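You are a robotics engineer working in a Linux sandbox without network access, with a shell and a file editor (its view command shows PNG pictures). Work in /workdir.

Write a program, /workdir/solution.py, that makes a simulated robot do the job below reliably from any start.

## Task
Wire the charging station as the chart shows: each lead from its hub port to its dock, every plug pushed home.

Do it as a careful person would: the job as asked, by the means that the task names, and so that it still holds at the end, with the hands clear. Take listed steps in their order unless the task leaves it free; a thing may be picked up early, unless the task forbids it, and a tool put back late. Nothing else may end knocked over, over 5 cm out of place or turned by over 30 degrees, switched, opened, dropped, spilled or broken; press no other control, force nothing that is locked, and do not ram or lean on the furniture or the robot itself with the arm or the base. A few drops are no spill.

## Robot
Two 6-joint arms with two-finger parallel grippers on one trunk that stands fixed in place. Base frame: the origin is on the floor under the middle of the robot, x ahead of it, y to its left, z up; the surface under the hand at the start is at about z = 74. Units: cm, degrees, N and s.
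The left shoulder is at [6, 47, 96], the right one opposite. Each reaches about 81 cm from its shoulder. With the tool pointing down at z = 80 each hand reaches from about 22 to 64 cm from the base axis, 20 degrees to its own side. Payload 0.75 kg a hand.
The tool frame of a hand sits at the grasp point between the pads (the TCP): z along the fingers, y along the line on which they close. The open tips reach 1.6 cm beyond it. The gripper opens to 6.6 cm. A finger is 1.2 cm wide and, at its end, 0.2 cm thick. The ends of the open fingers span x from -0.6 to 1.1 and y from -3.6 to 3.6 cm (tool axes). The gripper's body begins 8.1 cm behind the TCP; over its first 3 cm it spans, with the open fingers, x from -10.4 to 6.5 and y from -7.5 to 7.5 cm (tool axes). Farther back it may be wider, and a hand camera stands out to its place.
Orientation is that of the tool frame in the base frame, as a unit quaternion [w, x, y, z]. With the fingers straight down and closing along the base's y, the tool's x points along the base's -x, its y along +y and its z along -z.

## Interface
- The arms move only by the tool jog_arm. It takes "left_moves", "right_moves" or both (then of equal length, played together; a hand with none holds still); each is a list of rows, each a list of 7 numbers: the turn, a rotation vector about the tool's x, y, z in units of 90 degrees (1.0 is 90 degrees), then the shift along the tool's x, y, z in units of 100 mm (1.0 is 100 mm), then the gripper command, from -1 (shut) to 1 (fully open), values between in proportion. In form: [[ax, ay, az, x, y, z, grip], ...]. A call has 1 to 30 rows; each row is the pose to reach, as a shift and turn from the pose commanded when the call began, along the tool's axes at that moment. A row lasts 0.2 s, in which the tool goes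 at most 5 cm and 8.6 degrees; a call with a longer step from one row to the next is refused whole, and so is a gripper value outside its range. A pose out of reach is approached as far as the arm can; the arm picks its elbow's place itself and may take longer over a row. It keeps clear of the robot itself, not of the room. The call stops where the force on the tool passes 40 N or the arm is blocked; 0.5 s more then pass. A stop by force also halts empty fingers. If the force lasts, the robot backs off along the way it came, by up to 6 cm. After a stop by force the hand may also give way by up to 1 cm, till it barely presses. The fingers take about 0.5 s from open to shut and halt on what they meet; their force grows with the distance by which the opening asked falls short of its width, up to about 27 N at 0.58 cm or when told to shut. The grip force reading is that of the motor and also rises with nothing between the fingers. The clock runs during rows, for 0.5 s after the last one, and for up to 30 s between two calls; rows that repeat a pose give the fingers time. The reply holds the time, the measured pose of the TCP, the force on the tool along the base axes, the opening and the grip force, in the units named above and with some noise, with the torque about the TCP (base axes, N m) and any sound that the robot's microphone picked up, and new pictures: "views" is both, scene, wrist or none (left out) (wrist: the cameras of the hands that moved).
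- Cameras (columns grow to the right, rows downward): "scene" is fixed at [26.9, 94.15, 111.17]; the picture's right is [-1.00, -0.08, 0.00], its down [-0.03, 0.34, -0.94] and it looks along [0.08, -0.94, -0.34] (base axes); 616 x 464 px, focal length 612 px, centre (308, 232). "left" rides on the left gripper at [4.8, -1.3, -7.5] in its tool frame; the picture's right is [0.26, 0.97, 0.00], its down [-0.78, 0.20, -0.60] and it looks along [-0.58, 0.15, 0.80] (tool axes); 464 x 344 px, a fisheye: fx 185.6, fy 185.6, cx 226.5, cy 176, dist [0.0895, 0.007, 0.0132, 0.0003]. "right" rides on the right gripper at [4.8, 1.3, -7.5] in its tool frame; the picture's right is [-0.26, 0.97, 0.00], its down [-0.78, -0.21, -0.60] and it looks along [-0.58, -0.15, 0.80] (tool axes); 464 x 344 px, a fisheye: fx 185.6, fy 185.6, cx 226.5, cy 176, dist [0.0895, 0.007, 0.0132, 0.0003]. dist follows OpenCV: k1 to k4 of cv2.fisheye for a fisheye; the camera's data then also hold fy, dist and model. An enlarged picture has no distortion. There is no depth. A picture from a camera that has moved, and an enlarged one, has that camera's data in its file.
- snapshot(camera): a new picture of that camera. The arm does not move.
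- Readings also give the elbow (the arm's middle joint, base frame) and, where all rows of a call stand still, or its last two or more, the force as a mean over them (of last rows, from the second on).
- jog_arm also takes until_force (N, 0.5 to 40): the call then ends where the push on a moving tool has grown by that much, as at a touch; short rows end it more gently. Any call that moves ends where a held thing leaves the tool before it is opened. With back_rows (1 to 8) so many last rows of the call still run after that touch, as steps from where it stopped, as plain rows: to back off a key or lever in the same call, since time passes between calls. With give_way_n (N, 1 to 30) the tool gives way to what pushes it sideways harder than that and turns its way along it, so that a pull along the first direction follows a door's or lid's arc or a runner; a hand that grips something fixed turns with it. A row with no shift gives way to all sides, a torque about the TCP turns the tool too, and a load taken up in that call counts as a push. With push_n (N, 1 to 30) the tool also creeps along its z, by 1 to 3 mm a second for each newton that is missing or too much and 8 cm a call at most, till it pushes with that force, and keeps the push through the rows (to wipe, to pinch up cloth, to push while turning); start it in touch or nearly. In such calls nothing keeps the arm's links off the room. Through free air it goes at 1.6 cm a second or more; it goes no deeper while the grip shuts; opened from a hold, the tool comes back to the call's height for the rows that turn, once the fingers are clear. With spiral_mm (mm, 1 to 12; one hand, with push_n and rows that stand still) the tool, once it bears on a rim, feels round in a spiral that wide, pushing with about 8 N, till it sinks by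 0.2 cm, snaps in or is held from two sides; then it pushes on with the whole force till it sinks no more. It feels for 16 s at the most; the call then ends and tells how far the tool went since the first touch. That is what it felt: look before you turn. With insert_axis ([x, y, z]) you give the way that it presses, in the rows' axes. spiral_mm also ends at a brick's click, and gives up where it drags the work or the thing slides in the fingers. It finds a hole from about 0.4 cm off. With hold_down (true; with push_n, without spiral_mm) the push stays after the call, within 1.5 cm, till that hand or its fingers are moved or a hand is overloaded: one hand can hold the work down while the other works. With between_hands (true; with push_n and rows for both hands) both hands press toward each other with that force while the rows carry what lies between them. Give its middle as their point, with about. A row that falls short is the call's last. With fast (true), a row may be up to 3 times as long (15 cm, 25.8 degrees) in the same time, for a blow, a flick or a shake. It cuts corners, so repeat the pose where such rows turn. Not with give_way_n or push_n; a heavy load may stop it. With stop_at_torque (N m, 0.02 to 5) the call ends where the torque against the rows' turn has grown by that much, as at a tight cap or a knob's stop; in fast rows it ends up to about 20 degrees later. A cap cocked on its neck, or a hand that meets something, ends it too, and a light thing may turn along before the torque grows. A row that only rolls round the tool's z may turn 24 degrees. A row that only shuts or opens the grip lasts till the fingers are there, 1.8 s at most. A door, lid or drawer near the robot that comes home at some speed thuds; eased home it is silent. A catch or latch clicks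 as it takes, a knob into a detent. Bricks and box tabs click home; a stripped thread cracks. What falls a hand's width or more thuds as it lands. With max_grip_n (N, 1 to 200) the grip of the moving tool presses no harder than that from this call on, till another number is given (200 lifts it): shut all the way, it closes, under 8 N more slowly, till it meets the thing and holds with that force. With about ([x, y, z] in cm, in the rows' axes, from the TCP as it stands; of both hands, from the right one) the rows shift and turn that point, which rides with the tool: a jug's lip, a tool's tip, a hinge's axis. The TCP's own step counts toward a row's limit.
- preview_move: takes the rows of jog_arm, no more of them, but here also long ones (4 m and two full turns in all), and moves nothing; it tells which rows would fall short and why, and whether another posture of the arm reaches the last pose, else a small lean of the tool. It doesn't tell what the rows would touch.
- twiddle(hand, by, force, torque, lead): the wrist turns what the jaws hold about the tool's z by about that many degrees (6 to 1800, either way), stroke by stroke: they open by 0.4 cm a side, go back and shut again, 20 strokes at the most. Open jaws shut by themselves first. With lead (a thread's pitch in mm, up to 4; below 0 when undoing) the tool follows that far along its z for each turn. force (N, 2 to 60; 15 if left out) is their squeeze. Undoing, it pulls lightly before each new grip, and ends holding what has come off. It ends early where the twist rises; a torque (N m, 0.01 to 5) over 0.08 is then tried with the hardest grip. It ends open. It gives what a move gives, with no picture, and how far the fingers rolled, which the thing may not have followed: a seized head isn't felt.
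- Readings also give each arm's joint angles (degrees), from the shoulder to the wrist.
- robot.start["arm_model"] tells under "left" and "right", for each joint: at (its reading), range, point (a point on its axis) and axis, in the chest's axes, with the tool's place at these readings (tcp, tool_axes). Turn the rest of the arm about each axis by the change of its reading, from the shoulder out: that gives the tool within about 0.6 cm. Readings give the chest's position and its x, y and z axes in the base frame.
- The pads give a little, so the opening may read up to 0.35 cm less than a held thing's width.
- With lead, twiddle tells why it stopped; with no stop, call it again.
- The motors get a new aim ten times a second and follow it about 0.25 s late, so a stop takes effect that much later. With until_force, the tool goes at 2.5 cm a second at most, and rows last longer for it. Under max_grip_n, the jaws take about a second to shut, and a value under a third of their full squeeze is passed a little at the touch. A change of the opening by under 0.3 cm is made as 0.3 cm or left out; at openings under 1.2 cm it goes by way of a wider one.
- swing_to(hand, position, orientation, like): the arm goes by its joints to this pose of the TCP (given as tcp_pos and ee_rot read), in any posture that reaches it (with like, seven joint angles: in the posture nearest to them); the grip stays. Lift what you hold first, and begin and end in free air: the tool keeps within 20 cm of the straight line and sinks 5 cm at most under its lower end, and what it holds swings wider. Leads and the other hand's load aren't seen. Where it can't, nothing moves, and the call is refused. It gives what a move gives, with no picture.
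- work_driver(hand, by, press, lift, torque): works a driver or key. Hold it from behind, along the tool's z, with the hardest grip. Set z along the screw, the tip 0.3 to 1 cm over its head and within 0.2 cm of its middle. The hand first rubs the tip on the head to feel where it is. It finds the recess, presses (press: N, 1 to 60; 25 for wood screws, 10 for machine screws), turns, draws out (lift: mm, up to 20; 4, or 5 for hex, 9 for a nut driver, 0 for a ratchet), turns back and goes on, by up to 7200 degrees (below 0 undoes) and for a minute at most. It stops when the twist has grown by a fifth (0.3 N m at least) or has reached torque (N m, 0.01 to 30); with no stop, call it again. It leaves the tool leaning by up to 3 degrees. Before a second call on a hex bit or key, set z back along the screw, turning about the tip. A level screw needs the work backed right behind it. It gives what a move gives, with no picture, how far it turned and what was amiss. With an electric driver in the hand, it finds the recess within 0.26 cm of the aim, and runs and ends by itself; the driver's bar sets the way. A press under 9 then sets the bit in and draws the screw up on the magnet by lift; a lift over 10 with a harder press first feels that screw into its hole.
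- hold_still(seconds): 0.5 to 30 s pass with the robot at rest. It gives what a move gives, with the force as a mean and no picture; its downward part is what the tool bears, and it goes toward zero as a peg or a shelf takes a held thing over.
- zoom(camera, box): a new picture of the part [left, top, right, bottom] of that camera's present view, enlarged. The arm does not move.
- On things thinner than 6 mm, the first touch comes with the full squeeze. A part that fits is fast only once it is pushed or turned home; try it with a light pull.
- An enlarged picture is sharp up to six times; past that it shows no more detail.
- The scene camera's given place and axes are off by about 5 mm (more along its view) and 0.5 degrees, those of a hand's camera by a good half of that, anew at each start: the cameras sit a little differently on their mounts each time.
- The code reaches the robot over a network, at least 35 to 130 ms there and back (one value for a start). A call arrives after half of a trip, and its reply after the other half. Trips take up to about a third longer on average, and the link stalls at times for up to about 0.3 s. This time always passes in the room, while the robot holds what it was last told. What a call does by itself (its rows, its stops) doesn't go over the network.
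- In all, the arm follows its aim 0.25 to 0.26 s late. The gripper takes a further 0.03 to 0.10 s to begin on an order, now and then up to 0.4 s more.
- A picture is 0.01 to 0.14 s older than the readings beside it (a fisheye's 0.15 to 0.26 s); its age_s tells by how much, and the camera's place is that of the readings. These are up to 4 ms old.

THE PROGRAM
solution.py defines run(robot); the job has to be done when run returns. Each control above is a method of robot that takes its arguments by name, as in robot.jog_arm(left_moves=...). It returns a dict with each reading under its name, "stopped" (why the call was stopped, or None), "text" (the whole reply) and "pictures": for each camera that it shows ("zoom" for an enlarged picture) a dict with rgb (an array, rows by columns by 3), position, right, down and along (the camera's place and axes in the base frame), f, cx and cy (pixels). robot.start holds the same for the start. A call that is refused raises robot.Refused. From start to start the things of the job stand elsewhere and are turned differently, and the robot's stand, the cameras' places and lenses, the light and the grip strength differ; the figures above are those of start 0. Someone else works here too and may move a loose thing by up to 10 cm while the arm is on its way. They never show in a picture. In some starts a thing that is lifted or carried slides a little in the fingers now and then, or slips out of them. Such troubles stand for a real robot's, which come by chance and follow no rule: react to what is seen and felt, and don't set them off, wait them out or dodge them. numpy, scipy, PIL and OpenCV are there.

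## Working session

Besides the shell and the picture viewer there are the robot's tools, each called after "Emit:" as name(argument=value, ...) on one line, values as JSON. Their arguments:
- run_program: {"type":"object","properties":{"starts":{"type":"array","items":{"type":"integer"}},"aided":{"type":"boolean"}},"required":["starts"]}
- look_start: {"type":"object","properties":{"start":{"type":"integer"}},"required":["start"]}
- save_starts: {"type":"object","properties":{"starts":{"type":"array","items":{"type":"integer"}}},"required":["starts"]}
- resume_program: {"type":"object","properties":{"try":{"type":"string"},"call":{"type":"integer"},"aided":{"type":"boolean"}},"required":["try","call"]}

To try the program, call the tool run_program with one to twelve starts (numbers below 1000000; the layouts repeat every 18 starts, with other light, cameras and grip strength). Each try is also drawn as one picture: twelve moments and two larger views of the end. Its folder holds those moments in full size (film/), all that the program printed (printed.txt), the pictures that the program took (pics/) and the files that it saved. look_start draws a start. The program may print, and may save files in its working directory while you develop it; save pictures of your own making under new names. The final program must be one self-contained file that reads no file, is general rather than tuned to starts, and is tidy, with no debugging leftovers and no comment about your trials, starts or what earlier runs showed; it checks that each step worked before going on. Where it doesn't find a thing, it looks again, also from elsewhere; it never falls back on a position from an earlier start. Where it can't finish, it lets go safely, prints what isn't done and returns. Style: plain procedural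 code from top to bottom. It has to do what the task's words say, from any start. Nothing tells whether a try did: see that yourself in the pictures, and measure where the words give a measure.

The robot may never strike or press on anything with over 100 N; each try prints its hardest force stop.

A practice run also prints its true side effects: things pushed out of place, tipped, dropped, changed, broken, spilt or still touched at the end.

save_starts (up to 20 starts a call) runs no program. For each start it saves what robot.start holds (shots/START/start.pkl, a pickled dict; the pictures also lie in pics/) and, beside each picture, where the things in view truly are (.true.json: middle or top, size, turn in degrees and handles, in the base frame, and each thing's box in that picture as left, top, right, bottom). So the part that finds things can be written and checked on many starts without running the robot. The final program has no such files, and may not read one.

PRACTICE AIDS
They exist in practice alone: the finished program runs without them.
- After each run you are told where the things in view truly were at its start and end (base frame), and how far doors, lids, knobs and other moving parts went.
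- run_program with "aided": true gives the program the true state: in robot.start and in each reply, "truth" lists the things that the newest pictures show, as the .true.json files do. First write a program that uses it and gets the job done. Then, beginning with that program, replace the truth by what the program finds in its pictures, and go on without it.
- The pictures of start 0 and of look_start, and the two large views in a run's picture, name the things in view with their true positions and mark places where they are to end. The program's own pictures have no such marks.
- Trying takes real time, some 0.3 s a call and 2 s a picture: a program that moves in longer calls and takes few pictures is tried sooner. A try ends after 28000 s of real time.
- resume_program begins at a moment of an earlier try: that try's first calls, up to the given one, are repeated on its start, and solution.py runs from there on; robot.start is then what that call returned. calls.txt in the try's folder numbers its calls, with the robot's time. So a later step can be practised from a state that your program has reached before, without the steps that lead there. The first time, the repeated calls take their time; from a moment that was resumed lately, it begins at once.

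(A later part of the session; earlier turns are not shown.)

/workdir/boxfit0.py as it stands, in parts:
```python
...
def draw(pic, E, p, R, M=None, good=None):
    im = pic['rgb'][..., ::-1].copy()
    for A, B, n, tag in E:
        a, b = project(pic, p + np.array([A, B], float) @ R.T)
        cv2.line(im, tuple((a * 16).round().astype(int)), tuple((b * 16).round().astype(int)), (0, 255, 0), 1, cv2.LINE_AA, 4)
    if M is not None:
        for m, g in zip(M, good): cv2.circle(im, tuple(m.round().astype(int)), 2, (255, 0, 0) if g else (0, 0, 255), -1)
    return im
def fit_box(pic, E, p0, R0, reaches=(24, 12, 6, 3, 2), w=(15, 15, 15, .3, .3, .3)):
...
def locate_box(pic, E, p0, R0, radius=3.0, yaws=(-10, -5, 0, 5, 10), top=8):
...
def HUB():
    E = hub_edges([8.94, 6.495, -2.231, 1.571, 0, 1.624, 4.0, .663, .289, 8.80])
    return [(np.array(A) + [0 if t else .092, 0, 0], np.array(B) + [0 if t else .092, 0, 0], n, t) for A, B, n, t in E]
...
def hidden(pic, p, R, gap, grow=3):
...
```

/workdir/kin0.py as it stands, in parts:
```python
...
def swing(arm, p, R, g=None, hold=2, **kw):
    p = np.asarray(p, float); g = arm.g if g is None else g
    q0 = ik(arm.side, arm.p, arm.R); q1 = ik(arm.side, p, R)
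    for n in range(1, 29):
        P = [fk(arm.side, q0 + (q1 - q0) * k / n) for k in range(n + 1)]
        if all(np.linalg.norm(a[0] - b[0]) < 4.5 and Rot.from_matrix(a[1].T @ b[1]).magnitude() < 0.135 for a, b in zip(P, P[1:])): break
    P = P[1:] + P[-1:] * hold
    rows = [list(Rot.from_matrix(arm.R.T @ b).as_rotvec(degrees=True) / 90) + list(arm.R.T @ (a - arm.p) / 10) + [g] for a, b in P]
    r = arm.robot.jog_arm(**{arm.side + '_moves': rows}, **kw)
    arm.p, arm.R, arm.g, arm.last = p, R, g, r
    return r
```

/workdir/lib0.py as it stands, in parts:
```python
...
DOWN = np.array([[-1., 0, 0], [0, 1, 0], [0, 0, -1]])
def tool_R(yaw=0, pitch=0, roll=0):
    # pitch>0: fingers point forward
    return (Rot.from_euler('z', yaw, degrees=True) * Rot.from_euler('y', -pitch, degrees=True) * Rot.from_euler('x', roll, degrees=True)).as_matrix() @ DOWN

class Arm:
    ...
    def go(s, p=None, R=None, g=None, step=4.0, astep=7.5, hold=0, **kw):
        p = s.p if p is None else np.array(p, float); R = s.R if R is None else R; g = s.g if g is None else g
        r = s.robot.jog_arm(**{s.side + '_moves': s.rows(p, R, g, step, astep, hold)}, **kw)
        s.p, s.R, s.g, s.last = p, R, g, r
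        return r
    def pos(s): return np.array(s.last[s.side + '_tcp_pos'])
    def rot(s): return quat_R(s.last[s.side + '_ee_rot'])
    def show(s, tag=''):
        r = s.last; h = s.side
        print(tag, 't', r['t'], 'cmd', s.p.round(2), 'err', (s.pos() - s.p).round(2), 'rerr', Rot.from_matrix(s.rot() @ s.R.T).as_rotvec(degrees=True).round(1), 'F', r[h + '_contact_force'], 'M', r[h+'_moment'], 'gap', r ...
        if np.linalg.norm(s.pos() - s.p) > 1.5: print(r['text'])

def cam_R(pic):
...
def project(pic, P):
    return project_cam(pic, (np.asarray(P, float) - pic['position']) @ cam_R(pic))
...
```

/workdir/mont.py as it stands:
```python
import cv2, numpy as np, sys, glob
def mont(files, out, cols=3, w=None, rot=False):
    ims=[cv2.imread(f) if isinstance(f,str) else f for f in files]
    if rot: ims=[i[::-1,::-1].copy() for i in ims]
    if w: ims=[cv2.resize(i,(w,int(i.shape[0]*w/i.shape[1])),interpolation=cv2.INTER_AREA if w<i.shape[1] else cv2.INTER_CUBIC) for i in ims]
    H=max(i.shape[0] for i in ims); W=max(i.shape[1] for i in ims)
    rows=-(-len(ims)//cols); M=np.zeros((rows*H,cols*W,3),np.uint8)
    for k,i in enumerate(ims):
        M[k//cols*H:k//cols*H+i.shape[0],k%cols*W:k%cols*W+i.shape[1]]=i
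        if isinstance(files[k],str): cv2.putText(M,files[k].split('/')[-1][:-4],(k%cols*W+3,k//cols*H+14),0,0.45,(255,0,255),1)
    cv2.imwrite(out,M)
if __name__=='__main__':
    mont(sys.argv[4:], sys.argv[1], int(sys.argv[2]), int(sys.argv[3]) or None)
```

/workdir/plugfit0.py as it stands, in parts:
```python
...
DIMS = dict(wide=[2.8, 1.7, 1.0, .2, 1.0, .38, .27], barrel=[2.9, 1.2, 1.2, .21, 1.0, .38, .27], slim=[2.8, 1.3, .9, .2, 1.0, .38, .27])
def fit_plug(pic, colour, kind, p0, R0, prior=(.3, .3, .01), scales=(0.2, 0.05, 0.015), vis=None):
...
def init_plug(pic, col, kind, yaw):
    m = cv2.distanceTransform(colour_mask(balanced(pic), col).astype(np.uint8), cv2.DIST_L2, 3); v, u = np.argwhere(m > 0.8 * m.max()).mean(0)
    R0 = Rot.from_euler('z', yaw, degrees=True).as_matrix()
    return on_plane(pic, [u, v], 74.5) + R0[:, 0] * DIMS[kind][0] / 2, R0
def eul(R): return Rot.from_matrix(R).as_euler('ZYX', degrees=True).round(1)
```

```bash
cd /workdir; python3 -c "import matplotlib; print(matplotlib.__version__)"; python3 - <<'E'
import pickle,numpy as np
np.set_printoptions(linewidth=200,suppress=True,precision=2)
for s in (0,4):
    log=pickle.load(open(f'runs/011_start{s}/log.pkl','rb'))
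    q0=log[0][0]
    for i,(c,m,j,F,M,t) in enumerate(log):
        if s==0 or i%2==0 or i>42: print(i,(c-q0),'|',(m-c),F)
E
```

```text
0 [0. 0. 0. 0. 0. 0.] | [ 0.03  0.1   0.1   0.67  0.29 -0.37] [-2.6, 2.1, 1.2]
1 [ 0.12  0.25 -0.25  0.38  0.38  0.38] | [-0.16 -0.    0.24  0.7   0.05 -0.57] [-1.2, 2.8, 0.6]
2 [ 0.25  0.5  -0.5   0.75  0.75  0.75] | [-0.16  0.01  0.24  0.68  0.05 -0.71] [-2.0, 1.6, 0.9]
3 [ 0.38  0.75 -0.75  1.12  1.12  1.12] | [-0.1  -0.16  0.44  0.4  -0.2  -0.22] [-1.2, 2.3, -0.3]
4 [ 0.5  1.  -1.   1.5  1.5  1.5] | [-0.12 -0.07  0.3   0.37  0.03 -0.53] [-1.3, 1.6, -0.1]
5 [ 0.62  1.25 -1.25  1.88  1.88  1.88] | [ 0.06 -0.06  0.18  0.07 -0.04  0.05] [-1.9, 2.4, 0.2]
6 [ 0.75  1.5  -1.5   2.25  2.25  2.25] | [-0.03 -0.04  0.01  0.31  0.17 -0.24] [-0.6, 3.0, 0.1]
7 [ 0.88  1.75 -1.75  2.62  2.62  2.62] | [-0.14 -0.03  0.09  0.4   0.25 -0.56] [-1.7, 2.6, 1.3]
8 [ 1.  2. -2.  3.  3.  3.] | [-0.09 -0.15  0.25  0.31 -0.01 -0.32] [-1.6, 2.5, -0.3]
9 [ 1.  2. -2.  3.  3.  3.] | [-0.08 -0.14  0.23  0.3  -0.01 -0.3 ] [-1.6, 1.8, 0.3]
10 [ 0.88  1.75 -1.75  2.62  2.62  2.62] | [ 0.07  0.1  -0.03  0.35  0.36  0.19] [-1.1, 2.5, 0.0]
11 [ 0.75  1.5  -1.5   2.25  2.25  2.25] | [ 0.16  0.37 -0.28  0.74  0.4  -0.05] [0.8, -1.6, 0.4]
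12 [ 0.62  1.25 -1.25  1.88  1.88  1.88] | [ 0.26  0.65 -0.38  0.96  0.43  0.01] [1.0, -1.1, -0.2]
13 [ 0.5  1.  -1.   1.5  1.5  1.5] | [ 0.27  0.88 -0.24  0.92  0.29  0.08] [2.2, -2.2, -1.3]
14 [ 0.38  0.75 -0.75  1.12  1.12  1.12] | [ 0.29  1.1  -0.42  0.65  0.41  0.07] [1.0, -2.2, -1.5]
15 [ 0.25  0.5  -0.5   0.75  0.75  0.75] | [ 0.21  1.37 -0.61  1.02  0.68 -0.04] [1.4, -2.6, -1.2]
16 [ 0.12  0.25 -0.25  0.38  0.38  0.38] | [ 0.29  1.48 -0.35  0.51  0.51  0.28] [1.7, -2.8, -1.4]
17 [0. 0. 0. 0. 0. 0.] | [ 0.18  1.65 -0.63  0.72  0.86  0.19] [1.1, -4.1, -1.2]
18 [-0.12 -0.25  0.25 -0.38 -0.38 -0.38] | [ 0.29  1.54 -0.45  0.69  0.48  0.12] [2.9, -3.4, -1.7]
19 [-0.25 -0.5   0.5  -0.75 -0.75 -0.75] | [ 0.27  1.61 -0.53  0.8   0.58  0.22] [2.2, -3.4, -1.4]
20 [-0.38 -0.75  0.75 -1.12 -1.12 -1.12] | [ 0.42  1.39 -0.13  0.59 -0.02  0.38] [1.6, -2.5, -1.5]
21 [-0.5 -1.   1.  -1.5 -1.5 -1.5] | [ 0.22  1.62 -0.43  0.78  0.44 -0.13] [1.8, -2.3, -0.9]
22 [-0.62 -1.25  1.25 -1.88 -1.88 -1.88] | [ 0.23  1.46 -0.21  1.04  0.34 -0.16] [2.1, -3.6, -1.6]
23 [-0.75 -1.5   1.5  -2.25 -2.25 -2.25] | [ 0.18  1.48 -0.24  1.17  0.48 -0.21] [2.4, -2.8, -1.6]
24 [-0.88 -1.75  1.75 -2.62 -2.62 -2.62] | [ 0.23  1.44 -0.22  1.05  0.43 -0.15] [2.6, -3.8, -1.6]
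25 [-1. -2.  2. -3. -3. -3.] | [ 0.29  1.46 -0.06  1.39  0.23 -0.35] [2.4, -2.9, -1.4]
26 [-1. -2.  2. -3. -3. -3.] | [ 0.2   1.31  0.04  1.17  0.14 -0.43] [2.1, -2.4, -1.6]
27 [-0.88 -1.75  1.75 -2.62 -2.62 -2.62] | [ 0.1   1.09  0.16  0.35 -0.13  0.16] [0.0, -0.2, -2.5]
28 [-0.75 -1.5   1.5  -2.25 -2.25 -2.25] | [-0.02  0.79  0.53  0.47 -0.21 -0.36] [-1.1, 0.3, -0.7]
29 [-0.62 -1.25  1.25 -1.88 -1.88 -1.88] | [-0.04  0.54  0.34  0.45 -0.   -0.29] [-0.7, 1.2, -0.8]
30 [-0.5 -1.   1.  -1.5 -1.5 -1.5] | [-0.16  0.27  0.36  0.86  0.03 -0.68] [-1.5, 2.4, 0.3]
31 [-0.38 -0.75  0.75 -1.12 -1.12 -1.12] | [-0.1   0.03  0.29  0.58  0.11 -0.75] [-2.1, 2.7, 0.5]
32 [-0.25 -0.5   0.5  -0.75 -0.75 -0.75] | [-0.19 -0.12  0.22  0.34  0.22 -0.18] [-2.9, 2.9, 0.1]
33 [-0.12 -0.25  0.25 -0.38 -0.38 -0.38] | [-0.2  -0.05  0.01  0.39  0.43 -0.29] [-1.9, 1.9, 1.1]
34 [0. 0. 0. 0. 0. 0.] | [-0.14 -0.12  0.06  0.22  0.24  0.03] [-1.5, 3.2, 0.7]
35 [ 0.12  0.25 -0.25  0.38  0.38  0.38] | [-0.11  0.06 -0.18  0.06  0.41  0.06] [-2.2, 2.9, 0.0]
36 [ 0.25  0.5  -0.5   0.75  0.75  0.75] | [-0.16 -0.18  0.12  0.32  0.3  -0.22] [-0.7, 2.1, 0.4]
37 [ 0.38  0.75 -0.75  1.12  1.12  1.12] | [-0.13 -0.19  0.32  0.41  0.15 -0.13] [-0.7, 1.4, -0.3]
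38 [ 0.5  1.  -1.   1.5  1.5  1.5] | [-0.12 -0.07  0.09  0.39  0.51 -0.37] [-1.9, 2.5, -0.2]
39 [ 0.62  1.25 -1.25  1.88  1.88  1.88] | [-0.03 -0.13  0.02  0.21  0.31  0.26] [-1.1, 1.9, 0.3]
40 [ 0.75  1.5  -1.5   2.25  2.25  2.25] | [ 0.   -0.16  0.29  0.38 -0.04 -0.12] [-1.6, 2.0, 0.3]
41 [ 0.88  1.75 -1.75  2.62  2.62  2.62] | [-0.09 -0.21  0.25  0.38  0.21 -0.38] [-1.9, 2.4, 0.7]
42 [ 1.  2. -2.  3.  3.  3.] | [-0.   -0.25  0.47  0.36 -0.15 -0.33] [-1.9, 3.0, 0.3]
43 [ 1.  2. -2.  3.  3.  3.] | [ 0.01 -0.2   0.35  0.32 -0.1  -0.26] [-2.4, 2.0, 0.5]
44 [ 1.  2. -2.  3.  3.  3.] | [ 0.01 -0.21  0.44  0.55 -0.21 -0.45] [-0.6, 2.1, 0.1]
45 [ 1.  2. -2.  3.  3.  3.] | [ 0.03 -0.18  0.4   0.54 -0.21 -0.43] [-0.7, 1.3, 0.4]
46 [0. 0. 0. 0. 0. 0.] | [ 0.12  1.56 -0.34  0.93  0.45 -0.04] [1.6, -3.0, -1.1]
47 [-1. -2.  2. -3. -3. -3.] | [ 0.17  1.59 -0.72  0.67  0.95  0.17] [1.9, -3.3, -2.1]
48 [0. 0. 0. 0. 0. 0.] | [-0.06 -0.28  0.52  0.62  0.06 -0.85] [-1.1, 2.9, 0.6]
49 [ 1.  2. -2.  3.  3.  3.] | [-0.02 -0.35  0.36  0.03  0.29 -0.32] [-1.6, 2.0, 0.5]
50 [0. 0. 0. 0. 0. 0.] | [-0.13  1.46 -0.35  0.96  0.82 -0.42] [2.5, -2.5, -1.4]
51 [ 0.5  1.  -1.   1.5  1.5  1.5] | [-0.24  0.36  0.68  0.45 -0.25 -0.61] [-1.1, 0.5, -0.4]
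52 [0. 0. 0. 0. 0. 0.] | [ 0.02  1.31 -0.44  0.76  0.78 -0.33] [2.4, -1.9, -1.2]
53 [-0.5 -1.   1.  -1.5 -1.5 -1.5] | [ 0.16  1.39 -0.23  0.88  0.34 -0.15] [1.5, -2.7, -1.2]
54 [0. 0. 0. 0. 0. 0.] | [-0.11  0.32  0.68  0.81 -0.19 -0.66] [-1.6, 0.8, -0.3]
0 [0. 0. 0. 0. 0. 0.] | [-0.19  0.17 -0.58 -0.16  0.83  0.45] [-1.6, 2.3, 0.7]
2 [ 0.25  0.5  -0.5   0.75  0.75  0.75] | [-0.19  0.   -0.32  0.37  0.49 -0.18] [-1.6, 2.1, 0.1]
4 [ 0.5  1.  -1.   1.5  1.5  1.5] | [-0.15 -0.06 -0.17  0.17  0.49 -0.09] [-2.1, 3.2, 0.5]
6 [ 0.75  1.5  -1.5   2.25  2.25  2.25] | [-0.   -0.32  0.29  0.29 -0.05  0.1 ] [-2.7, 2.4, 0.4]
8 [ 1.  2. -2.  3.  3.  3.] | [-0.04 -0.14  0.04  0.18  0.44  0.12] [-1.7, 3.0, -0.2]
10 [ 0.88  1.75 -1.75  2.62  2.62  2.62] | [ 0.14  0.06 -0.07  0.62  0.32  0.1 ] [-0.2, 1.0, 0.8]
12 [ 0.62  1.25 -1.25  1.88  1.88  1.88] | [ 0.23  0.56 -0.57  0.53  0.5  -0.14] [1.2, -1.4, 0.5]
14 [ 0.38  0.75 -0.75  1.12  1.12  1.12] | [ 0.2   1.07 -0.42  0.61  0.41 -0.09] [1.6, -3.0, -0.8]
16 [ 0.12  0.25 -0.25  0.38  0.38  0.38] | [ 0.21  1.48 -0.45  0.59  0.15  0.08] [2.3, -3.4, -1.9]
18 [-0.12 -0.25  0.25 -0.38 -0.38 -0.38] | [ 0.17  1.58 -0.63  0.64  0.64  0.11] [2.1, -3.2, -1.9]
20 [-0.38 -0.75  0.75 -1.12 -1.12 -1.12] | [ 0.01  1.6  -0.57  0.64  0.64 -0.09] [2.4, -2.3, -1.5]
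22 [-0.62 -1.25  1.25 -1.88 -1.88 -1.88] | [ 0.09  1.48 -0.3   1.03  0.46 -0.25] [2.1, -2.7, -0.4]
24 [-0.88 -1.75  1.75 -2.62 -2.62 -2.62] | [ 0.19  1.54 -0.51  0.86  0.32 -0.18] [2.5, -2.7, -1.5]
26 [-1. -2.  2. -3. -3. -3.] | [ 0.2   1.47 -0.55  0.47  0.28  0.04] [2.8, -2.1, -2.4]
28 [-0.75 -1.5   1.5  -2.25 -2.25 -2.25] | [-0.02  0.95 -0.13  0.09  0.38  0.01] [0.2, 1.4, -0.2]
30 [-0.5 -1.   1.  -1.5 -1.5 -1.5] | [-0.14  0.44  0.19  0.41  0.13 -0.45] [-0.6, 1.9, -0.4]
32 [-0.25 -0.5   0.5  -0.75 -0.75 -0.75] | [-0.06 -0.03 -0.1   0.02  0.42  0.14] [-2.5, 2.7, 0.3]
34 [0. 0. 0. 0. 0. 0.] | [-0.11 -0.25  0.19  0.43  0.24 -0.32] [-1.7, 2.6, 0.6]
36 [ 0.25  0.5  -0.5   0.75  0.75  0.75] | [-0.07 -0.18  0.11  0.39  0.51 -0.24] [-1.1, 1.6, 0.1]
38 [ 0.5  1.  -1.   1.5  1.5  1.5] | [-0.12 -0.09  0.17  0.44  0.12 -0.52] [-1.6, 1.7, 0.2]
40 [ 0.75  1.5  -1.5   2.25  2.25  2.25] | [-0.03 -0.14  0.22  0.21  0.06 -0.48] [-1.2, 2.8, 1.8]
42 [ 1.  2. -2.  3.  3.  3.] | [ 0.03 -0.22  0.15  0.07  0.13 -0.08] [-1.8, 2.8, 0.4]
43 [ 1.  2. -2.  3.  3.  3.] | [ 0.01 -0.13 -0.    0.22  0.26 -0.15] [-1.6, 2.3, 2.0]
44 [ 1.  2. -2.  3.  3.  3.] | [ 0.04 -0.13 -0.02  0.21  0.26 -0.11] [-2.3, 1.2, 0.5]
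45 [ 1.  2. -2.  3.  3.  3.] | [ 0.05 -0.1  -0.09  0.19  0.28 -0.07] [-1.6, 2.0, -0.1]
46 [0. 0. 0. 0. 0. 0.] | [ 0.05  1.54 -0.95  0.52  0.8  -0.09] [2.4, -4.3, -1.2]
47 [-1. -2.  2. -3. -3. -3.] | [ 0.02  1.48 -0.94  0.7   1.17 -0.01] [2.6, -4.6, -1.2]
48 [0. 0. 0. 0. 0. 0.] | [ 0.08 -0.36  0.21 -0.14  0.3  -0.08] [-1.6, 3.8, -0.4]
49 [ 1.  2. -2.  3.  3.  3.] | [ 0.01 -0.34  0.29  0.09  0.15 -0.23] [-2.9, 3.0, -0.5]
50 [0. 0. 0. 0. 0. 0.] | [ 0.1   1.53 -0.55  0.73  0.47  0.01] [1.1, -2.7, -1.0]
51 [ 0.5  1.  -1.   1.5  1.5  1.5] | [-0.11  0.53  0.08  0.44  0.17 -0.51] [-0.7, 2.8, -1.1]
52 [0. 0. 0. 0. 0. 0.] | [ 0.08  1.48 -0.66  0.55  0.77  0.1 ] [2.2, -3.6, -0.9]
53 [-0.5 -1.   1.  -1.5 -1.5 -1.5] | [ 0.17  1.4  -0.35  0.48  0.36  0.15] [3.3, -1.9, -2.0]
54 [0. 0. 0. 0. 0. 0.] | [ 0.08  0.44  0.53  0.25 -0.25 -0.23] [-0.8, 2.0, -0.2]Traceback (most recent call last):
  File "<string>", line 1, in <module>
    import matplotlib; print(matplotlib.__version__)
    ^^^^^^^^^^^^^^^^^
ModuleNotFoundError: No module named 'matplotlib'
```

```bash
cd /workdir
cat > dev1.py <<'E'

LOG = []
def note(*a): print(*a)
def rv(R): return Rot.from_matrix(R).as_rotvec(degrees=True)
def zoom(arm, P, size):
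    side = arm.side; R = arm.rot(); sg = 1 if side == 'left' else -1
    Rc = R @ np.array([[.26 * sg, .97, 0], [-.78, .205 * sg, -.6], [-.58, .15 * sg, .8]]).T
    pic = dict(CAM[side]); pic.update(position=arm.pos() + R @ [4.8, -1.3 * sg, -7.5], right=Rc[:, 0], down=Rc[:, 1], along=Rc[:, 2])
    u, v = project(pic, P)
    u = np.clip(u, size / 2, 464 - size / 2); v = np.clip(v, size / 2, 344 - size / 2)
    z = arm.robot.zoom(camera=side, box=[float(u - size / 2), float(v - size / 2), float(u + size / 2), float(v + size / 2)])
    return z['pictures']['zoom']
def grip_frame(pitch, back=1.5, down=.45):
    # plug pose in tool frame
    Rt = tool_R(0, pitch); low = down - .5 * np.sin(np.radians(pitch))
    return Rt.T @ np.array([back, 0, low]) + [0, 0, 1.6], Rt.T
def tool_for(pp, Rp, grip):
    R = Rp @ grip[1].T; return pp - R @ grip[0], R
def servo(arm, p, R, **kw):
    Rc = R @ arm.rot().T @ arm.R
    return arm.go(arm.p + p - arm.pos(), Rc, views='none', **kw)
def grasp(arm, col, kind, p, yaw, pitch):
    Rp = Rot.from_euler('z', yaw, degrees=True).as_matrix(); g = grip_frame(pitch)
    gap = (DIMS[kind][1] + 1.6) / 3.3 - 1
    t, R = tool_for(p, Rp, g); swing(arm, t + [0, 0, 9], R, gap, views='none'); arm.go(t + [0, 0, 5], R, views='none')
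    pic = zoom(arm, p - Rp[:, 0] * 1.4, 110); p, Rp = init_plug(pic, col, kind, yaw)
    p, Rp, n = fit_plug(pic, col, kind, p, Rp); note('plug', p.round(2), eul(Rp), n)
    t, R = tool_for(p, Rp, g); servo(arm, t + Rp[:, 2] * 1.6, R); arm.show()
    pic = zoom(arm, p - Rp[:, 0] * 1.6, 100)
    p, Rp, n = fit_plug(pic, col, kind, p, Rp); note('plug', p.round(2), eul(Rp), n)
    t, R = tool_for(p, Rp, g); servo(arm, t, R, step=.8); arm.show()
    arm.go(g=-1, views='none', hold=3); arm.show('shut')
    arm.go(arm.p + [0, 0, 8], views='none'); arm.show('up')
    return held(arm, col, kind, g)
def held(arm, col, kind, g, vis=None):
    p = arm.pos() + arm.rot() @ g[0]; R = arm.rot() @ g[1]
    pic = zoom(arm, p - R[:, 0] * 1.6, 100)
    p, R, n = fit_plug(pic, col, kind, p, R, vis=vis); g = arm.rot().T @ (p - arm.pos()), arm.rot().T @ R
    note('held', g[0].round(2), eul(DOWN @ g[1]), n)
    return g
def look_box(arm, E, p, R, size, radius, tag, at=None):
    pic = zoom(arm, p if at is None else at, size); pic['hid'] = hidden(pic, arm.pos(), arm.rot(), arm.last[arm.side + '_finger_gap'])
    p, R, f = locate_box(pic, E, p, R, radius) if radius else fit_box(pic, E, p, R, (8, 5, 3, 2))
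    cv2.imwrite(f'box_{tag}.png', draw(pic, E, p, R, f['M'], f['good'])); note('box', p.round(2), eul(R), round(f['score'], 2))
    LOG.append((tag, pic, arm.last, p, R))
    return p, R
def rel(arm, g, port, Rb):
    p = arm.pos() + arm.rot() @ g[0]; return (Rb.T @ (p - port)).round(2), eul(Rb.T @ arm.rot() @ g[1])
def setup(robot):
    global CAM
    s = pickle.load(open('/workdir/shots/0/start.pkl', 'rb')) if False else None
    CAM = {k: dict(model='fisheye', f=185.6, cx=226.5, cy=176, dist=[0.0895, 0.007, 0.0132, 0.0003]) for k in ('left', 'right')}
E
cat > e5.py <<'E'
def run(robot):
    setup(robot); L = Arm(robot, 'left'); A = Arm(robot, 'right')
    swing(A, [36, -30, 100], tool_R(0, 0), views='none')
    g = grasp(L, 'green', 'wide', np.array([37.8, 9.7, 74.5]), -22, 30)
    hub = np.array([49.5, 5, 76.4]); Rb = np.eye(3); off = np.array([0, 6., 0])
    t, R = tool_for(hub + off + [-2, 0, 8], Rb, g); swing(L, t, R, views='none')
    hub, Rb = look_box(L, HUB(), hub, Rb, 190, 3, 'a', hub + [0, 3, 0])
    for k, (d, up) in enumerate(((4.5, 2.5), (3.5, .3), (2.7, 0), (2.0, 0))):
        port = hub + Rb @ off
        t, R = tool_for(port + Rb @ [-d, 0, up], Rb, g); servo(L, t, R); L.show()
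        hub, Rb = look_box(L, HUB(), hub, Rb, 130, 0, f'b{k}', port); g = held(L, 'green', 'wide', g, f'held{k}.png'); print('rel', *rel(L, g, hub + Rb @ off, Rb))
    print(repr(dict(p=L.p, R=L.R, g=g, hub=hub, Rb=Rb)))
    pickle.dump((LOG, dict(p=L.p, R=L.R, g=g, hub=hub, Rb=Rb)), open('log.pkl', 'wb'))
E
cat > mk1.sh <<'E'
(cat lib0.py; tail -n +2 plugfit0.py; tail -n +2 kin0.py; tail -n +2 boxfit0.py; cat dev1.py $1) > solution.py
E
sh mk1.sh e5.py; python3 - <<'E'
import pickle
for s in (0,1,2):
    st=pickle.load(open(f'/workdir/shots/{s}/start.pkl','rb'))
    for k in ('left','right'): print({a:b for a,b in st['pictures'][k].items() if a!='rgb'})
E
```

```text
{'position': array([ 40.46,  31.76, 106.37]), 'right': array([-0.2529,  0.9674,  0.0107]), 'down': array([0.7842, 0.1984, 0.5879]), 'along': array([ 0.5667,  0.1571, -0.8088]), 'f': 185.6, 'cx': 226.5, 'cy': 176.0, 'fy': 185.6, 'dist': array([0.0895, 0.007 , 0.0132, 0.0003]), 'model': 'fisheye', 'age_s': 0.255}
{'position': array([ 29.59,  -6.34, 108.01]), 'right': array([ 0.2518,  0.9676, -0.0173]), 'down': array([ 0.7819, -0.193 ,  0.5928]), 'along': array([ 0.5702, -0.1627, -0.8052]), 'f': 185.6, 'cx': 226.5, 'cy': 176.0, 'fy': 185.6, 'dist': array([0.0895, 0.007 , 0.0132, 0.0003]), 'model': 'fisheye', 'age_s': 0.254}
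{'position': array([ 30.26,  21.38, 115.69]), 'right': array([-0.2555,  0.9667,  0.0121]), 'down': array([0.783 , 0.1996, 0.5891]), 'along': array([ 0.5671,  0.16  , -0.8079]), 'f': 185.6, 'cx': 226.5, 'cy': 176.0, 'fy': 185.6, 'dist': array([0.0895, 0.007 , 0.0132, 0.0003]), 'model': 'fisheye', 'age_s': 0.194}
{'position': array([ 29.81,  -5.03, 107.61]), 'right': array([ 0.2502,  0.968 , -0.0181]), 'down': array([ 0.7828, -0.1912,  0.5921]), 'along': array([ 0.5697, -0.1622, -0.8057]), 'f': 185.6, 'cx': 226.5, 'cy': 176.0, 'fy': 185.6, 'dist': array([0.0895, 0.007 , 0.0132, 0.0003]), 'model': 'fisheye', 'age_s': 0.203}
{'position': array([ 26.46,  15.24, 115.25]), 'right': array([-0.2546,  0.967 ,  0.0109]), 'down': array([0.7818, 0.1992, 0.5909]), 'along': array([ 0.5691,  0.1589, -0.8067]), 'f': 185.6, 'cx': 226.5, 'cy': 176.0, 'fy': 185.6, 'dist': array([0.0895, 0.007 , 0.0132, 0.0003]), 'model': 'fisheye', 'age_s': 0.215}
{'position': array([ 28.64, -10.17, 110.22]), 'right': array([ 0.2492,  0.9684, -0.0143]), 'down': array([ 0.7835, -0.1929,  0.5907]), 'along': array([ 0.5692, -0.1583, -0.8068]), 'f': 185.6, 'cx': 226.5, 'cy': 176.0, 'fy': 185.6, 'dist': array([0.0895, 0.007 , 0.0132, 0.0003]), 'model': 'fisheye', 'age_s': 0.249}
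```

Emit:
run_program(starts=[0])

```text
start 0: the program crashed; ended at 16 s after 15 calls; force stops 0; side effects: none; picture: runs/012_start0/film.png
truly, at the start (base frame, cm): green lead middle [28.8, 21.4, 74.2]; green wide plug middle [36.9, 10.1, 74.5], turned -112.0 degrees; green slim plug middle [42.4, 24.0, 74.5], turned -112.0 degrees; red lead middle [26.5, 39.2, 74.2]; red wide plug middle [37.7, 31.0, 74.5], turned -94.0 degrees; red barrel plug middle [38.7, 46.0, 74.6], turned -94.0 degrees; yellow lead middle [27.6, -24.5, 74.2]; yellow wide plug middle [41.5, -25.1, 74.5], turned -125.0 degrees; yellow barrel plug middle [32.9, -37.4, 74.6], turned -125.0 degrees; orange lead middle [31.8, 7.6, 74.3]; orange wide plug middle [45.4, 10.8, 74.5], turned -110.0 degrees; orange slim plug middle [40.3, -3.3, 74.5], turned -110.0 degrees; wiring chart middle [73.1, -0.9, 87.3], turned -96.0 degrees
truly, at the end (base frame, cm): green lead middle [29.3, 21.3, 74.2]; green wide plug middle [38.2, 10.5, 74.5], turned -110.0 degrees; green slim plug middle [42.4, 24.0, 74.5], turned -112.0 degrees; red lead middle [26.5, 39.2, 74.2]; red wide plug middle [37.7, 31.0, 74.5], turned -94.0 degrees; red barrel plug middle [38.7, 46.0, 74.6], turned -94.0 degrees; yellow lead middle [27.6, -24.5, 74.2]; yellow wide plug middle [41.5, -25.1, 74.5], turned -125.0 degrees; yellow barrel plug middle [32.9, -37.4, 74.6], turned -125.0 degrees; orange lead middle [31.9, 7.8, 74.3]; orange wide plug middle [45.4, 10.8, 74.5], turned -110.0 degrees; orange slim plug middle [40.3, -3.3, 74.5], turned -110.0 degrees; wiring chart middle [73.1, -0.9, 87.3], turned -96.0 degrees
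.63 11.25 83.35] err [ 0.04  0.45 -0.99] rerr [ 1.5  0.  -0.3] F [0.4, -0.9, -1.7] M [-0.09, -0.03, -0.04] gap 1.69 0.1 None
held [-1.19  0.39  2.25] [ 0.8 26.3  0.2] 235
box [49.37  1.   74.26] [ 8.3  6.5 -0.5] 0.35
 t 15.2 cmd [50.4   4.86 81.68] err [-9.2  -0.27 -1.93] rerr [ -2.7  -2.4 -14.4] F [-1.8, 2.1, 0.9] M [0.0, -0.04, -0.03] gap 0.0 19.9 None
t: 15.2
left_tcp_pos: [41.2, 4.59, 79.75]
left_ee_rot: [0.169, -0.06, 0.984, 0.018]
left_contact_force: [-1.8, 2.1, 0.9]
left_moment: [0.0, -0.04, -0.03]
left_finger_gap: 0.0
left_gripper_force: 19.9
left_joint angles: [56.7, 45.6, 0.0, 72.5, -21.7, 55.7, 74.9]
left_elbow: [20.11, 25.6, 112.68]
right_tcp_pos: [36.05, -30.07, 99.75]
right_ee_rot: [-0.004, 0.002, 1.0, 0.002]
right_contact_force: [0.8, -0.2, 0.9]
right_moment: [-0.04, 0.07, -0.03]
right_finger_gap: 6.6
right_gripper_force: 0.0
right_joint angles: [29.1, -1.2, 0.0, 103.5, 0.5, 78.1, 29.2]
right_elbow: [10.6, -44.39, 126.09]
left joints allow a turn about the tool's z of: [250.0, -100.0]
chest position: [-0.01, 0.0, 96.01]
chest axes: [[1.0, 0.0, 0.0], [0.0, 1.0, 0.0], [0.0, 0.0, 1.0]]
box [49.44  1.02 74.34] [7.9 6.5 0.1] 0.01
Traceback (most recent call last):
  File "solution.py", line 352, in run
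    hub, Rb = look_box(L, HUB(), hub, Rb, 130, 0, f'b{k}', port); g = held(L, 'green', 'wide', g, f'held{k}.png'); print('rel', *rel(L, g, hub + Rb @ off, Rb))
                                                                      ~~~~^^^^^^^^^^^^^^^^^^^^^^^^^^^^^^^^^^^^^^^
  File "solution.py", line 327, in held
    p, R, n = fit_plug(pic, col, kind, p, R, vis=vis); g = arm.rot().T @ (p - arm.pos()), arm.rot().T @ R
              ~~~~~~~~^^^^^^^^^^^^^^^^^^^^^^^^^^^^^^^
  File "solution.py", line 114, in fit_plug
    P, N, out = outline(pic, colour); D = rays(pic, P)
                ~~~~~~~^^^^^^^^^^^^^
  File "solution.py", line 84, in outline
    P = np.vstack(cs)[::2]; H, W = m.shape
        ~~~~~~~~~^^^^
ValueError: need at least one array to concatenate
```

```bash
cd /workdir; head -14 runs/012_start0/printed.txt; cat runs/012_start0/calls.txt; ls runs/012_start0/pics; python3 mont.py v/a.png 4 400 runs/012_start0/pics/*zoom*.png runs/012_start0/box_a.png
```

```text
plug [38.69 10.47 73.81] [-17.    0.8  -2.2] 203
 t 7.4 cmd [36.47 11.44 76.29] err [0.19 0.07 0.12] rerr [ 0.6 -0.5  0.1] F [-1.2, 0.1, 0.1] M [0.03, 0.01, 0.06] gap 3.3 0.1 None
plug [39.01 10.63 74.27] [-16.2   0.4  -2.7] 229
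 t 8.7 cmd [36.63 11.25 75.35] err [0.19 0.1  0.37] rerr [ 0.4 -0.6  0.2] F [-5.4, 4.7, 8.3] M [0.2, 0.02, 0.17] gap 3.33 0.5 None
shut t 10.3 cmd [36.63 11.25 75.35] err [0.37 0.23 0.37] rerr [ 0.6 -0.9  0.2] F [-2.6, 3.7, 5.8] M [-0.03, 0.03, -0.02] gap 1.61 26.9 None
up t 11.6 cmd [36.63 11.25 83.35] err [ 0.04  0.45 -0.99] rerr [ 1.5  0.  -0.3] F [0.4, -0.9, -1.7] M [-0.09, -0.03, -0.04] gap 1.69 0.1 None
held [-1.19  0.39  2.25] [ 0.8 26.3  0.2] 235
box [49.37  1.   74.26] [ 8.3  6.5 -0.5] 0.35
 t 15.2 cmd [50.4   4.86 81.68] err [-9.2  -0.27 -1.93] rerr [ -2.7  -2.4 -14.4] F [-1.8, 2.1, 0.9] M [0.0, -0.04, -0.03] gap 0.0 19.9 None
t: 15.2
left_tcp_pos: [41.2, 4.59, 79.75]
left_ee_rot: [0.169, -0.06, 0.984, 0.018]
left_contact_force: [-1.8, 2.1, 0.9]
left_moment: [0.0, -0.04, -0.03]
1 2.2 s jog_arm
2 5.0 s jog_arm
3 5.9 s jog_arm
4 6.0 s zoom
5 7.4 s jog_arm
6 7.5 s zoom
7 8.7 s jog_arm
8 10.3 s jog_arm
9 11.6 s jog_arm
10 11.7 s zoom
11 12.6 s jog_arm
12 12.7 s zoom
13 15.2 s jog_arm
14 15.4 s zoom
15 15.7 s zoom
000_left.json
000_left.png
000_right.json
000_right.png
000_scene.json
000_scene.png
005_zoom.json
005_zoom.png
007_zoom.json
007_zoom.png
012_zoom.json
012_zoom.png
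014_zoom.json
014_zoom.png
016_zoom.json
016_zoom.png
018_zoom.json
018_zoom.png
```

View /workdir/v/a.png

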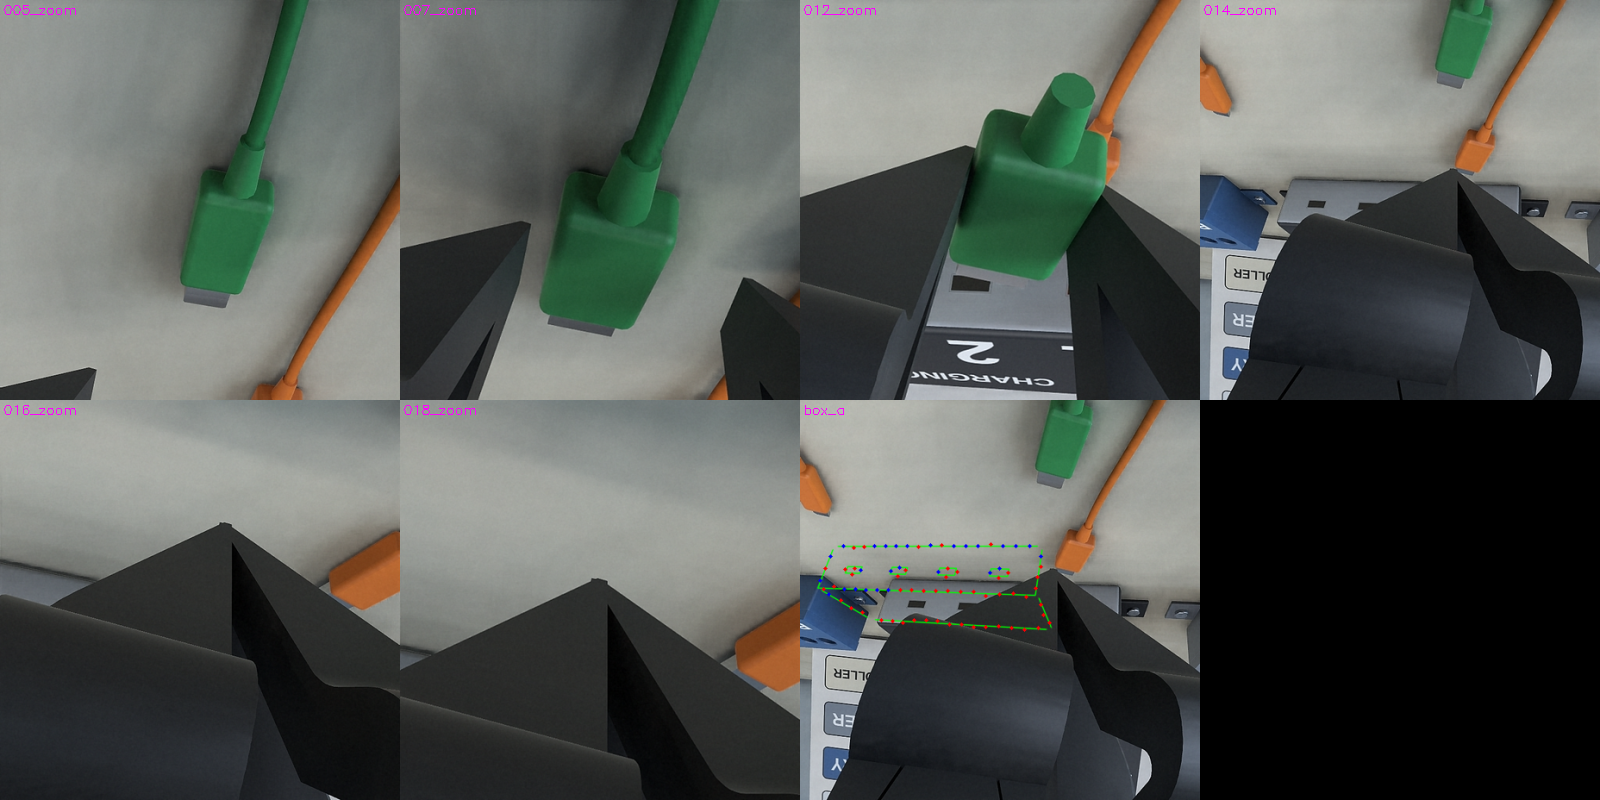

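```bash
cd /workdir; ls runs/012_start0; cat > e6.py <<'E'
def run(robot):
    print(robot.start['text'])
    r = robot.jog_arm(left_moves=[[0,0,0,-.2*k,0,-.35*k,-1] for k in (1,2)], views='none'); print(r['text'][:60], r['text'][-400:], r['left_finger_gap'], r['left_gripper_force'], r['stopped'], r.keys())
    for k in range(3):
        r = robot.jog_arm(left_moves=[[0,0,0,0,0,0,-1]], views='none'); print(r['text'][:60], r['text'][-200:], r['left_finger_gap'], r['left_gripper_force'], r['stopped'])
E
cp e6.py solution.py
```

```text
box_a.png
box_b0.png
calls.txt
film
film.png
pics
printed.txt
solution.py
```

Emit:
resume_program(try="012_start0", call=8)

```text
start 0: the program ran to its end; ended at 14 s after 4 calls; force stops 0; side effects: none; picture: runs/013_start0/film.png
truly, at the start (base frame, cm): green lead middle [28.8, 21.4, 74.2]; green wide plug middle [36.9, 10.1, 74.5], turned -112.0 degrees; green slim plug middle [42.4, 24.0, 74.5], turned -112.0 degrees; red lead middle [26.5, 39.2, 74.2]; red wide plug middle [37.7, 31.0, 74.5], turned -94.0 degrees; red barrel plug middle [38.7, 46.0, 74.6], turned -94.0 degrees; yellow lead middle [27.6, -24.5, 74.2]; yellow wide plug middle [41.5, -25.1, 74.5], turned -125.0 degrees; yellow barrel plug middle [32.9, -37.4, 74.6], turned -125.0 degrees; orange lead middle [31.8, 7.6, 74.3]; orange wide plug middle [45.4, 10.8, 74.5], turned -110.0 degrees; orange slim plug middle [40.3, -3.3, 74.5], turned -110.0 degrees; wiring chart middle [73.1, -0.9, 87.3], turned -96.0 degrees
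truly, at the end (base frame, cm): green lead middle [29.6, 21.3, 74.2]; green wide plug middle [38.8, 10.8, 74.5], turned -108.0 degrees; green slim plug middle [42.4, 24.0, 74.5], turned -112.0 degrees; red lead middle [26.5, 39.2, 74.2]; red wide plug middle [37.7, 31.0, 74.5], turned -94.0 degrees; red barrel plug middle [38.7, 46.0, 74.6], turned -94.0 degrees; yellow lead middle [27.6, -24.5, 74.2]; yellow wide plug middle [41.5, -25.1, 74.5], turned -125.0 degrees; yellow barrel plug middle [32.9, -37.4, 74.6], turned -125.0 degrees; orange lead middle [31.9, 7.9, 74.3]; orange wide plug middle [45.4, 10.8, 74.5], turned -110.0 degrees; orange slim plug middle [40.3, -3.3, 74.5], turned -110.0 degrees; wiring chart middle [73.1, -0.9, 87.3], turned -96.0 degrees
ment: [-0.04, 0.06, 0.0]
left_finger_gap: 1.61
left_gripper_force: 27.3
left_joint angles: [56.0, 33.6, 0.0, 111.7, -61.3, 19.3, 96.6]
left_elbow: [18.1, 29.1, 117.7]
right_tcp_pos: [36.05, -30.07, 99.78]
right_ee_rot: [-0.005, 0.002, 1.0, 0.002]
right_contact_force: [1.9, 0.3, -0.2]
right_mean force: [1.59, 1.41, 0.09]
right_moment: [-0.06, 0.03, 0.01]
right_finger_gap: 6.6
right_gripper_force: 0.1
right_joint angles: [29.1, -1.2, 0.0, 103.4, 0.5, 78.2, 29.2]
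right_elbow: [10.71, -44.39, 126.09]
left joints allow a turn about the tool's z of: [270.0, -80.0]
chest position: [-0.02, 0.0, 96.01]
chest axes: [[1.0, 0.0, 0.0001], [0.0, 1.0, 0.0], [-0.0001, 0.0, 1.0]]
t: 11.3
left_tcp_pos: [36.89, 11.79, 82.7]
left_ee_rot: [0.2 0.002, 1.0, 0.002]
right_contact_force: [1.1, 1.6, -0.3]
right_moment: [0.03, -0.05, 0.01]
right_finger_gap: 6.6
right_gripper_force: 0.0
right_joint angles: [29.1, -1.2, 0.0, 103.5, 0.5, 78.2, 29.2]
right_elbow: [10.71, -44.39, 126.09]
left joints allow a turn about the tool's z of: [250.0, -100.0]
chest position: [-0.01, 0.0, 96.01]
chest axes: [[1.0, 0.0, 0.0], [0.0, 1.0, 0.0], [0.0, 0.0, 1.0]] 1.72 0.1 None dict_keys(['stopped', 'text', 't', 'left_tcp_pos', 'left_ee_rot', 'left_contact_force', 'left_moment', 'left_finger_gap', 'left_gripper_force', 'left_joint angles', 'left_elbow', 'right_tcp_pos', 'right_ee_rot', 'right_contact_force', 'right_moment', 'right_finger_gap', 'right_gripper_force', 'right_joint angles', 'right_elbow', "left joints allow a turn about the tool's z of", 'chest position', 'chest axes', 'pictures'])
t: 12.3
left_tcp_pos: [36.81, 11.86, 82.69]
left_ee_rot: [0. est position: [-0.01, 0.0, 96.01]
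chest axes: [[1.0, 0.0, 0.0], [0.0, 1.0, 0.0], [0.0, 0.0, 1.0]]
stopped in row 1 (left hand): the held thing left the tool; the commanded pose is now the measured one 0.0 19.8 stopped in row 1 (left hand): the held thing left the tool; the commanded pose is now the measured one
t: 13.2
left_tcp_pos: [36.81, 11.86, 82.69]
left_ee_rot: [0. right_elbow: [10.71, -44.39, 126.09]
left joints allow a turn about the tool's z of: [250.0, -100.0]
chest position: [-0.01, 0.0, 96.01]
chest axes: [[1.0, 0.0, 0.0], [0.0, 1.0, 0.0], [0.0, 0.0, 1.0]] 0.0 20.0 None
t: 14.0
left_tcp_pos: [36.81, 11.86, 82.69]
left_ee_rot: [0. right_elbow: [10.71, -44.39, 126.09]
left joints allow a turn about the tool's z of: [250.0, -100.0]
chest position: [-0.01, 0.0, 96.01]
chest axes: [[1.0, 0.0, 0.0], [0.0, 1.0, 0.0], [0.0, 0.0, 1.0]] 0.0 20.4 None
```

```bash
cd /workdir
python3 - <<'E'
import re
s=open('/workdir/lib0.py').read()
s=s.replace("""        s.p, s.R, s.g, s.last = p, R, g, r
        return r""","""        s.p, s.R, s.g, s.last = p, R, g, r
        if 'now the measured' in r['text'] or r['stopped']: s.p, s.R = s.pos(), s.rot()
        return r""")
s=s.replace("        if np.linalg.norm(s.pos() - s.p) > 1.5: print(r['text'])\n","        tail = r['text'].split('chest axes')[1].split('\\n')[1:]\n        if tail: print('   >>', tail)\n")
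open('/workdir/lib0.py','w').write(s)
s=open('/workdir/kin0.py').read()
s=s.replace("""    arm.p, arm.R, arm.g, arm.last = p, R, g, r
""","""    arm.p, arm.R, arm.g, arm.last = p, R, g, r
    if 'now the measured' in r['text'] or r['stopped']: arm.p, arm.R = arm.pos(), arm.rot()
""")
open('/workdir/kin0.py','w').write(s)
s=open('/workdir/dev1.py').read()
s=s.replace("""    return held(arm, col, kind, g)
def held""","""    if arm.last[arm.side + '_gripper_force'] < 10 or arm.last[arm.side + '_finger_gap'] < .5:
        arm.go(g=1, views='none', hold=3); return grasp(arm, col, kind, p, eul(Rp)[0], pitch)
    return held(arm, col, kind, g)
def held""")
open('/workdir/dev1.py','w').write(s)
E
sed -i 's/\[-2, 0, 8\]/[0, 0, 11]/' e5.py; sh mk1.sh e5.py
```

```text
(no output)
```

Emit:
run_program(starts=[0])

```text
start 0: the program ran to its end; ended at 21 s after 24 calls; force stops 0; side effects: charge lead green a is still touched; picture: runs/014_start0/film.png
truly, at the start (base frame, cm): green lead middle [28.8, 21.4, 74.2]; green wide plug middle [36.9, 10.1, 74.5], turned -112.0 degrees; green slim plug middle [42.4, 24.0, 74.5], turned -112.0 degrees; red lead middle [26.5, 39.2, 74.2]; red wide plug middle [37.7, 31.0, 74.5], turned -94.0 degrees; red barrel plug middle [38.7, 46.0, 74.6], turned -94.0 degrees; yellow lead middle [27.6, -24.5, 74.2]; yellow wide plug middle [41.5, -25.1, 74.5], turned -125.0 degrees; yellow barrel plug middle [32.9, -37.4, 74.6], turned -125.0 degrees; orange lead middle [31.8, 7.6, 74.3]; orange wide plug middle [45.4, 10.8, 74.5], turned -110.0 degrees; orange slim plug middle [40.3, -3.3, 74.5], turned -110.0 degrees; wiring chart middle [73.1, -0.9, 87.3], turned -96.0 degrees
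truly, at the end (base frame, cm): green lead middle [32.7, 15.4, 74.7]; green wide plug middle [46.0, 10.0, 76.4], turned -91.0 degrees; green slim plug middle [42.7, 23.8, 74.5], turned -84.0 degrees; red lead middle [26.5, 39.2, 74.2]; red wide plug middle [37.7, 31.0, 74.5], turned -94.0 degrees; red barrel plug middle [38.7, 46.0, 74.6], turned -94.0 degrees; yellow lead middle [27.6, -24.5, 74.2]; yellow wide plug middle [41.5, -25.1, 74.5], turned -125.0 degrees; yellow barrel plug middle [32.9, -37.4, 74.6], turned -125.0 degrees; orange lead middle [31.9, 7.9, 74.3]; orange wide plug middle [45.4, 10.8, 74.5], turned -110.0 degrees; orange slim plug middle [40.3, -3.3, 74.5], turned -110.0 degrees; wiring chart middle [73.1, -0.9, 87.3], turned -96.0 degrees
plug [38.69 10.46 73.81] [-17.    0.8  -2.2] 203
 t 7.3 cmd [36.47 11.43 76.29] err [0.18 0.12 0.1 ] rerr [ 0.6 -0.5  0. ] F [-1.2, 0.2, 0.1] M [0.04, 0.01, 0.06] gap 3.3 0.1 None
plug [39.01 10.64 74.24] [-16.1   0.4  -2.7] 230
 t 8.6 cmd [36.64 11.21 75.34] err [0.17 0.1  0.38] rerr [ 0.4 -0.6 -0.2] F [-6.2, 5.3, 9.1] M [0.25, 0.04, 0.19] gap 3.33 0.5 None
shut t 10.2 cmd [36.64 11.21 75.34] err [0.52 0.3  0.39] rerr [ 0.3 -1.1  0.1] F [-1.9, 3.3, 5.4] M [0.1, -0.03, 0.06] gap 1.61 26.9 None
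up t 11.5 cmd [36.64 11.21 83.34] err [ 0.11  0.65 -1.07] rerr [1.8 0.1 0. ] F [0.2, -0.4, -1.9] M [-0.09, -0.04, -0.04] gap 1.61 27.2 None
held [-1.25  0.44  2.53] [-0.6 28.7 -0.4] 161
box [49.57  5.38 76.27] [ 4.1  1.7 -2.8] 0.89
 t 15.8 cmd [42.38 10.47 80.21] err [ 0.45 -0.02  0.52] rerr [ 0.2 -0.9  0.3] F [-0.3, 0.0, 0.9] M [0.0, 0.03, 0.02] gap 1.61 27.3 None
box [49.21  5.34 76.4 ] [ 4.3  3.3 -2.5] 0.1
held [-1.09  0.37  2.41] [-1.3 30.5 -0.8] 208
rel [-4.06 -0.23  2.72] [-0.6 -0.4 -0.5]
 t 17.3 cmd [42.81 10.59 77.78] err [-0.01  0.28  0.14] rerr [ 0.7 -0.4  0.1] F [-1.2, 0.9, 0.9] M [0.05, 0.02, 0.04] gap 1.61 27.3 None
box [49.13  5.24 76.48] [ 4.6  2.7 -2.2] 0.07
held [-1.21  0.24  2.31] [-1.1 30.4 -0.8] 210
rel [-3.73  0.34 -0.01] [-0.3  0.9  0.2]
 t 18.8 cmd [43.84 10.32 77.72] err [0.03 0.13 0.15] rerr [ 0.5 -0.2  0. ] F [-0.5, 2.5, 0.8] M [-0.06, 0.03, -0.01] gap 1.61 26.9 None
box [50.3   5.32 76.2 ] [ 4.6  0.1 -2.5] 0.08
held [-1.26  0.4   2.43] [-0.4 29.1 -0.2] 162
rel [-3.77  0.01  0.34] [0.7 1.5 0.4]
 t 20.2 cmd [45.56 10.48 77.33] err [-0.01  0.29  0.21] rerr [ 0.8 -0.1  0.1] F [-1.3, 2.3, 1.5] M [0.01, 0.01, 0.01] gap 1.61 27.0 None
box [50.03  5.29 76.41] [ 3.3  0.1 -2.7] 0.09
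held [-1.19  0.32  2.32] [-1.1 30.3 -0.7] 208
rel [-2.    0.06 -0.05] [0.8 1.3 0.3]
{'p': array([45.55685807, 10.47828733, 77.32678808]), 'R': array([[-0.87159368, -0.08487259,  0.48282615],
       [-0.09992035,  0.99498038, -0.00547482],
       [-0.47993789, -0.05301598, -0.87569911]]), 'g': (array([-1.18698907,  0.31587416,  2.31945619]), array([[-0.86329551, -0.01267153, -0.50453969],
       [-0.01616673,  0.99986606,  0.00255051],
       [ 0.50443979,  0.0103586 , -0.86338473]])), 'hub': array([50.02947322,  5.29016737, 76.40628864]), 'Rb': array([[ 0.99833444, -0.05766809, -0.00165477],
       [ 0.05768148,  0.99720167,  0.0475571 ],
       [-0.00109238, -0.04757334,  0.99886715]])}
```

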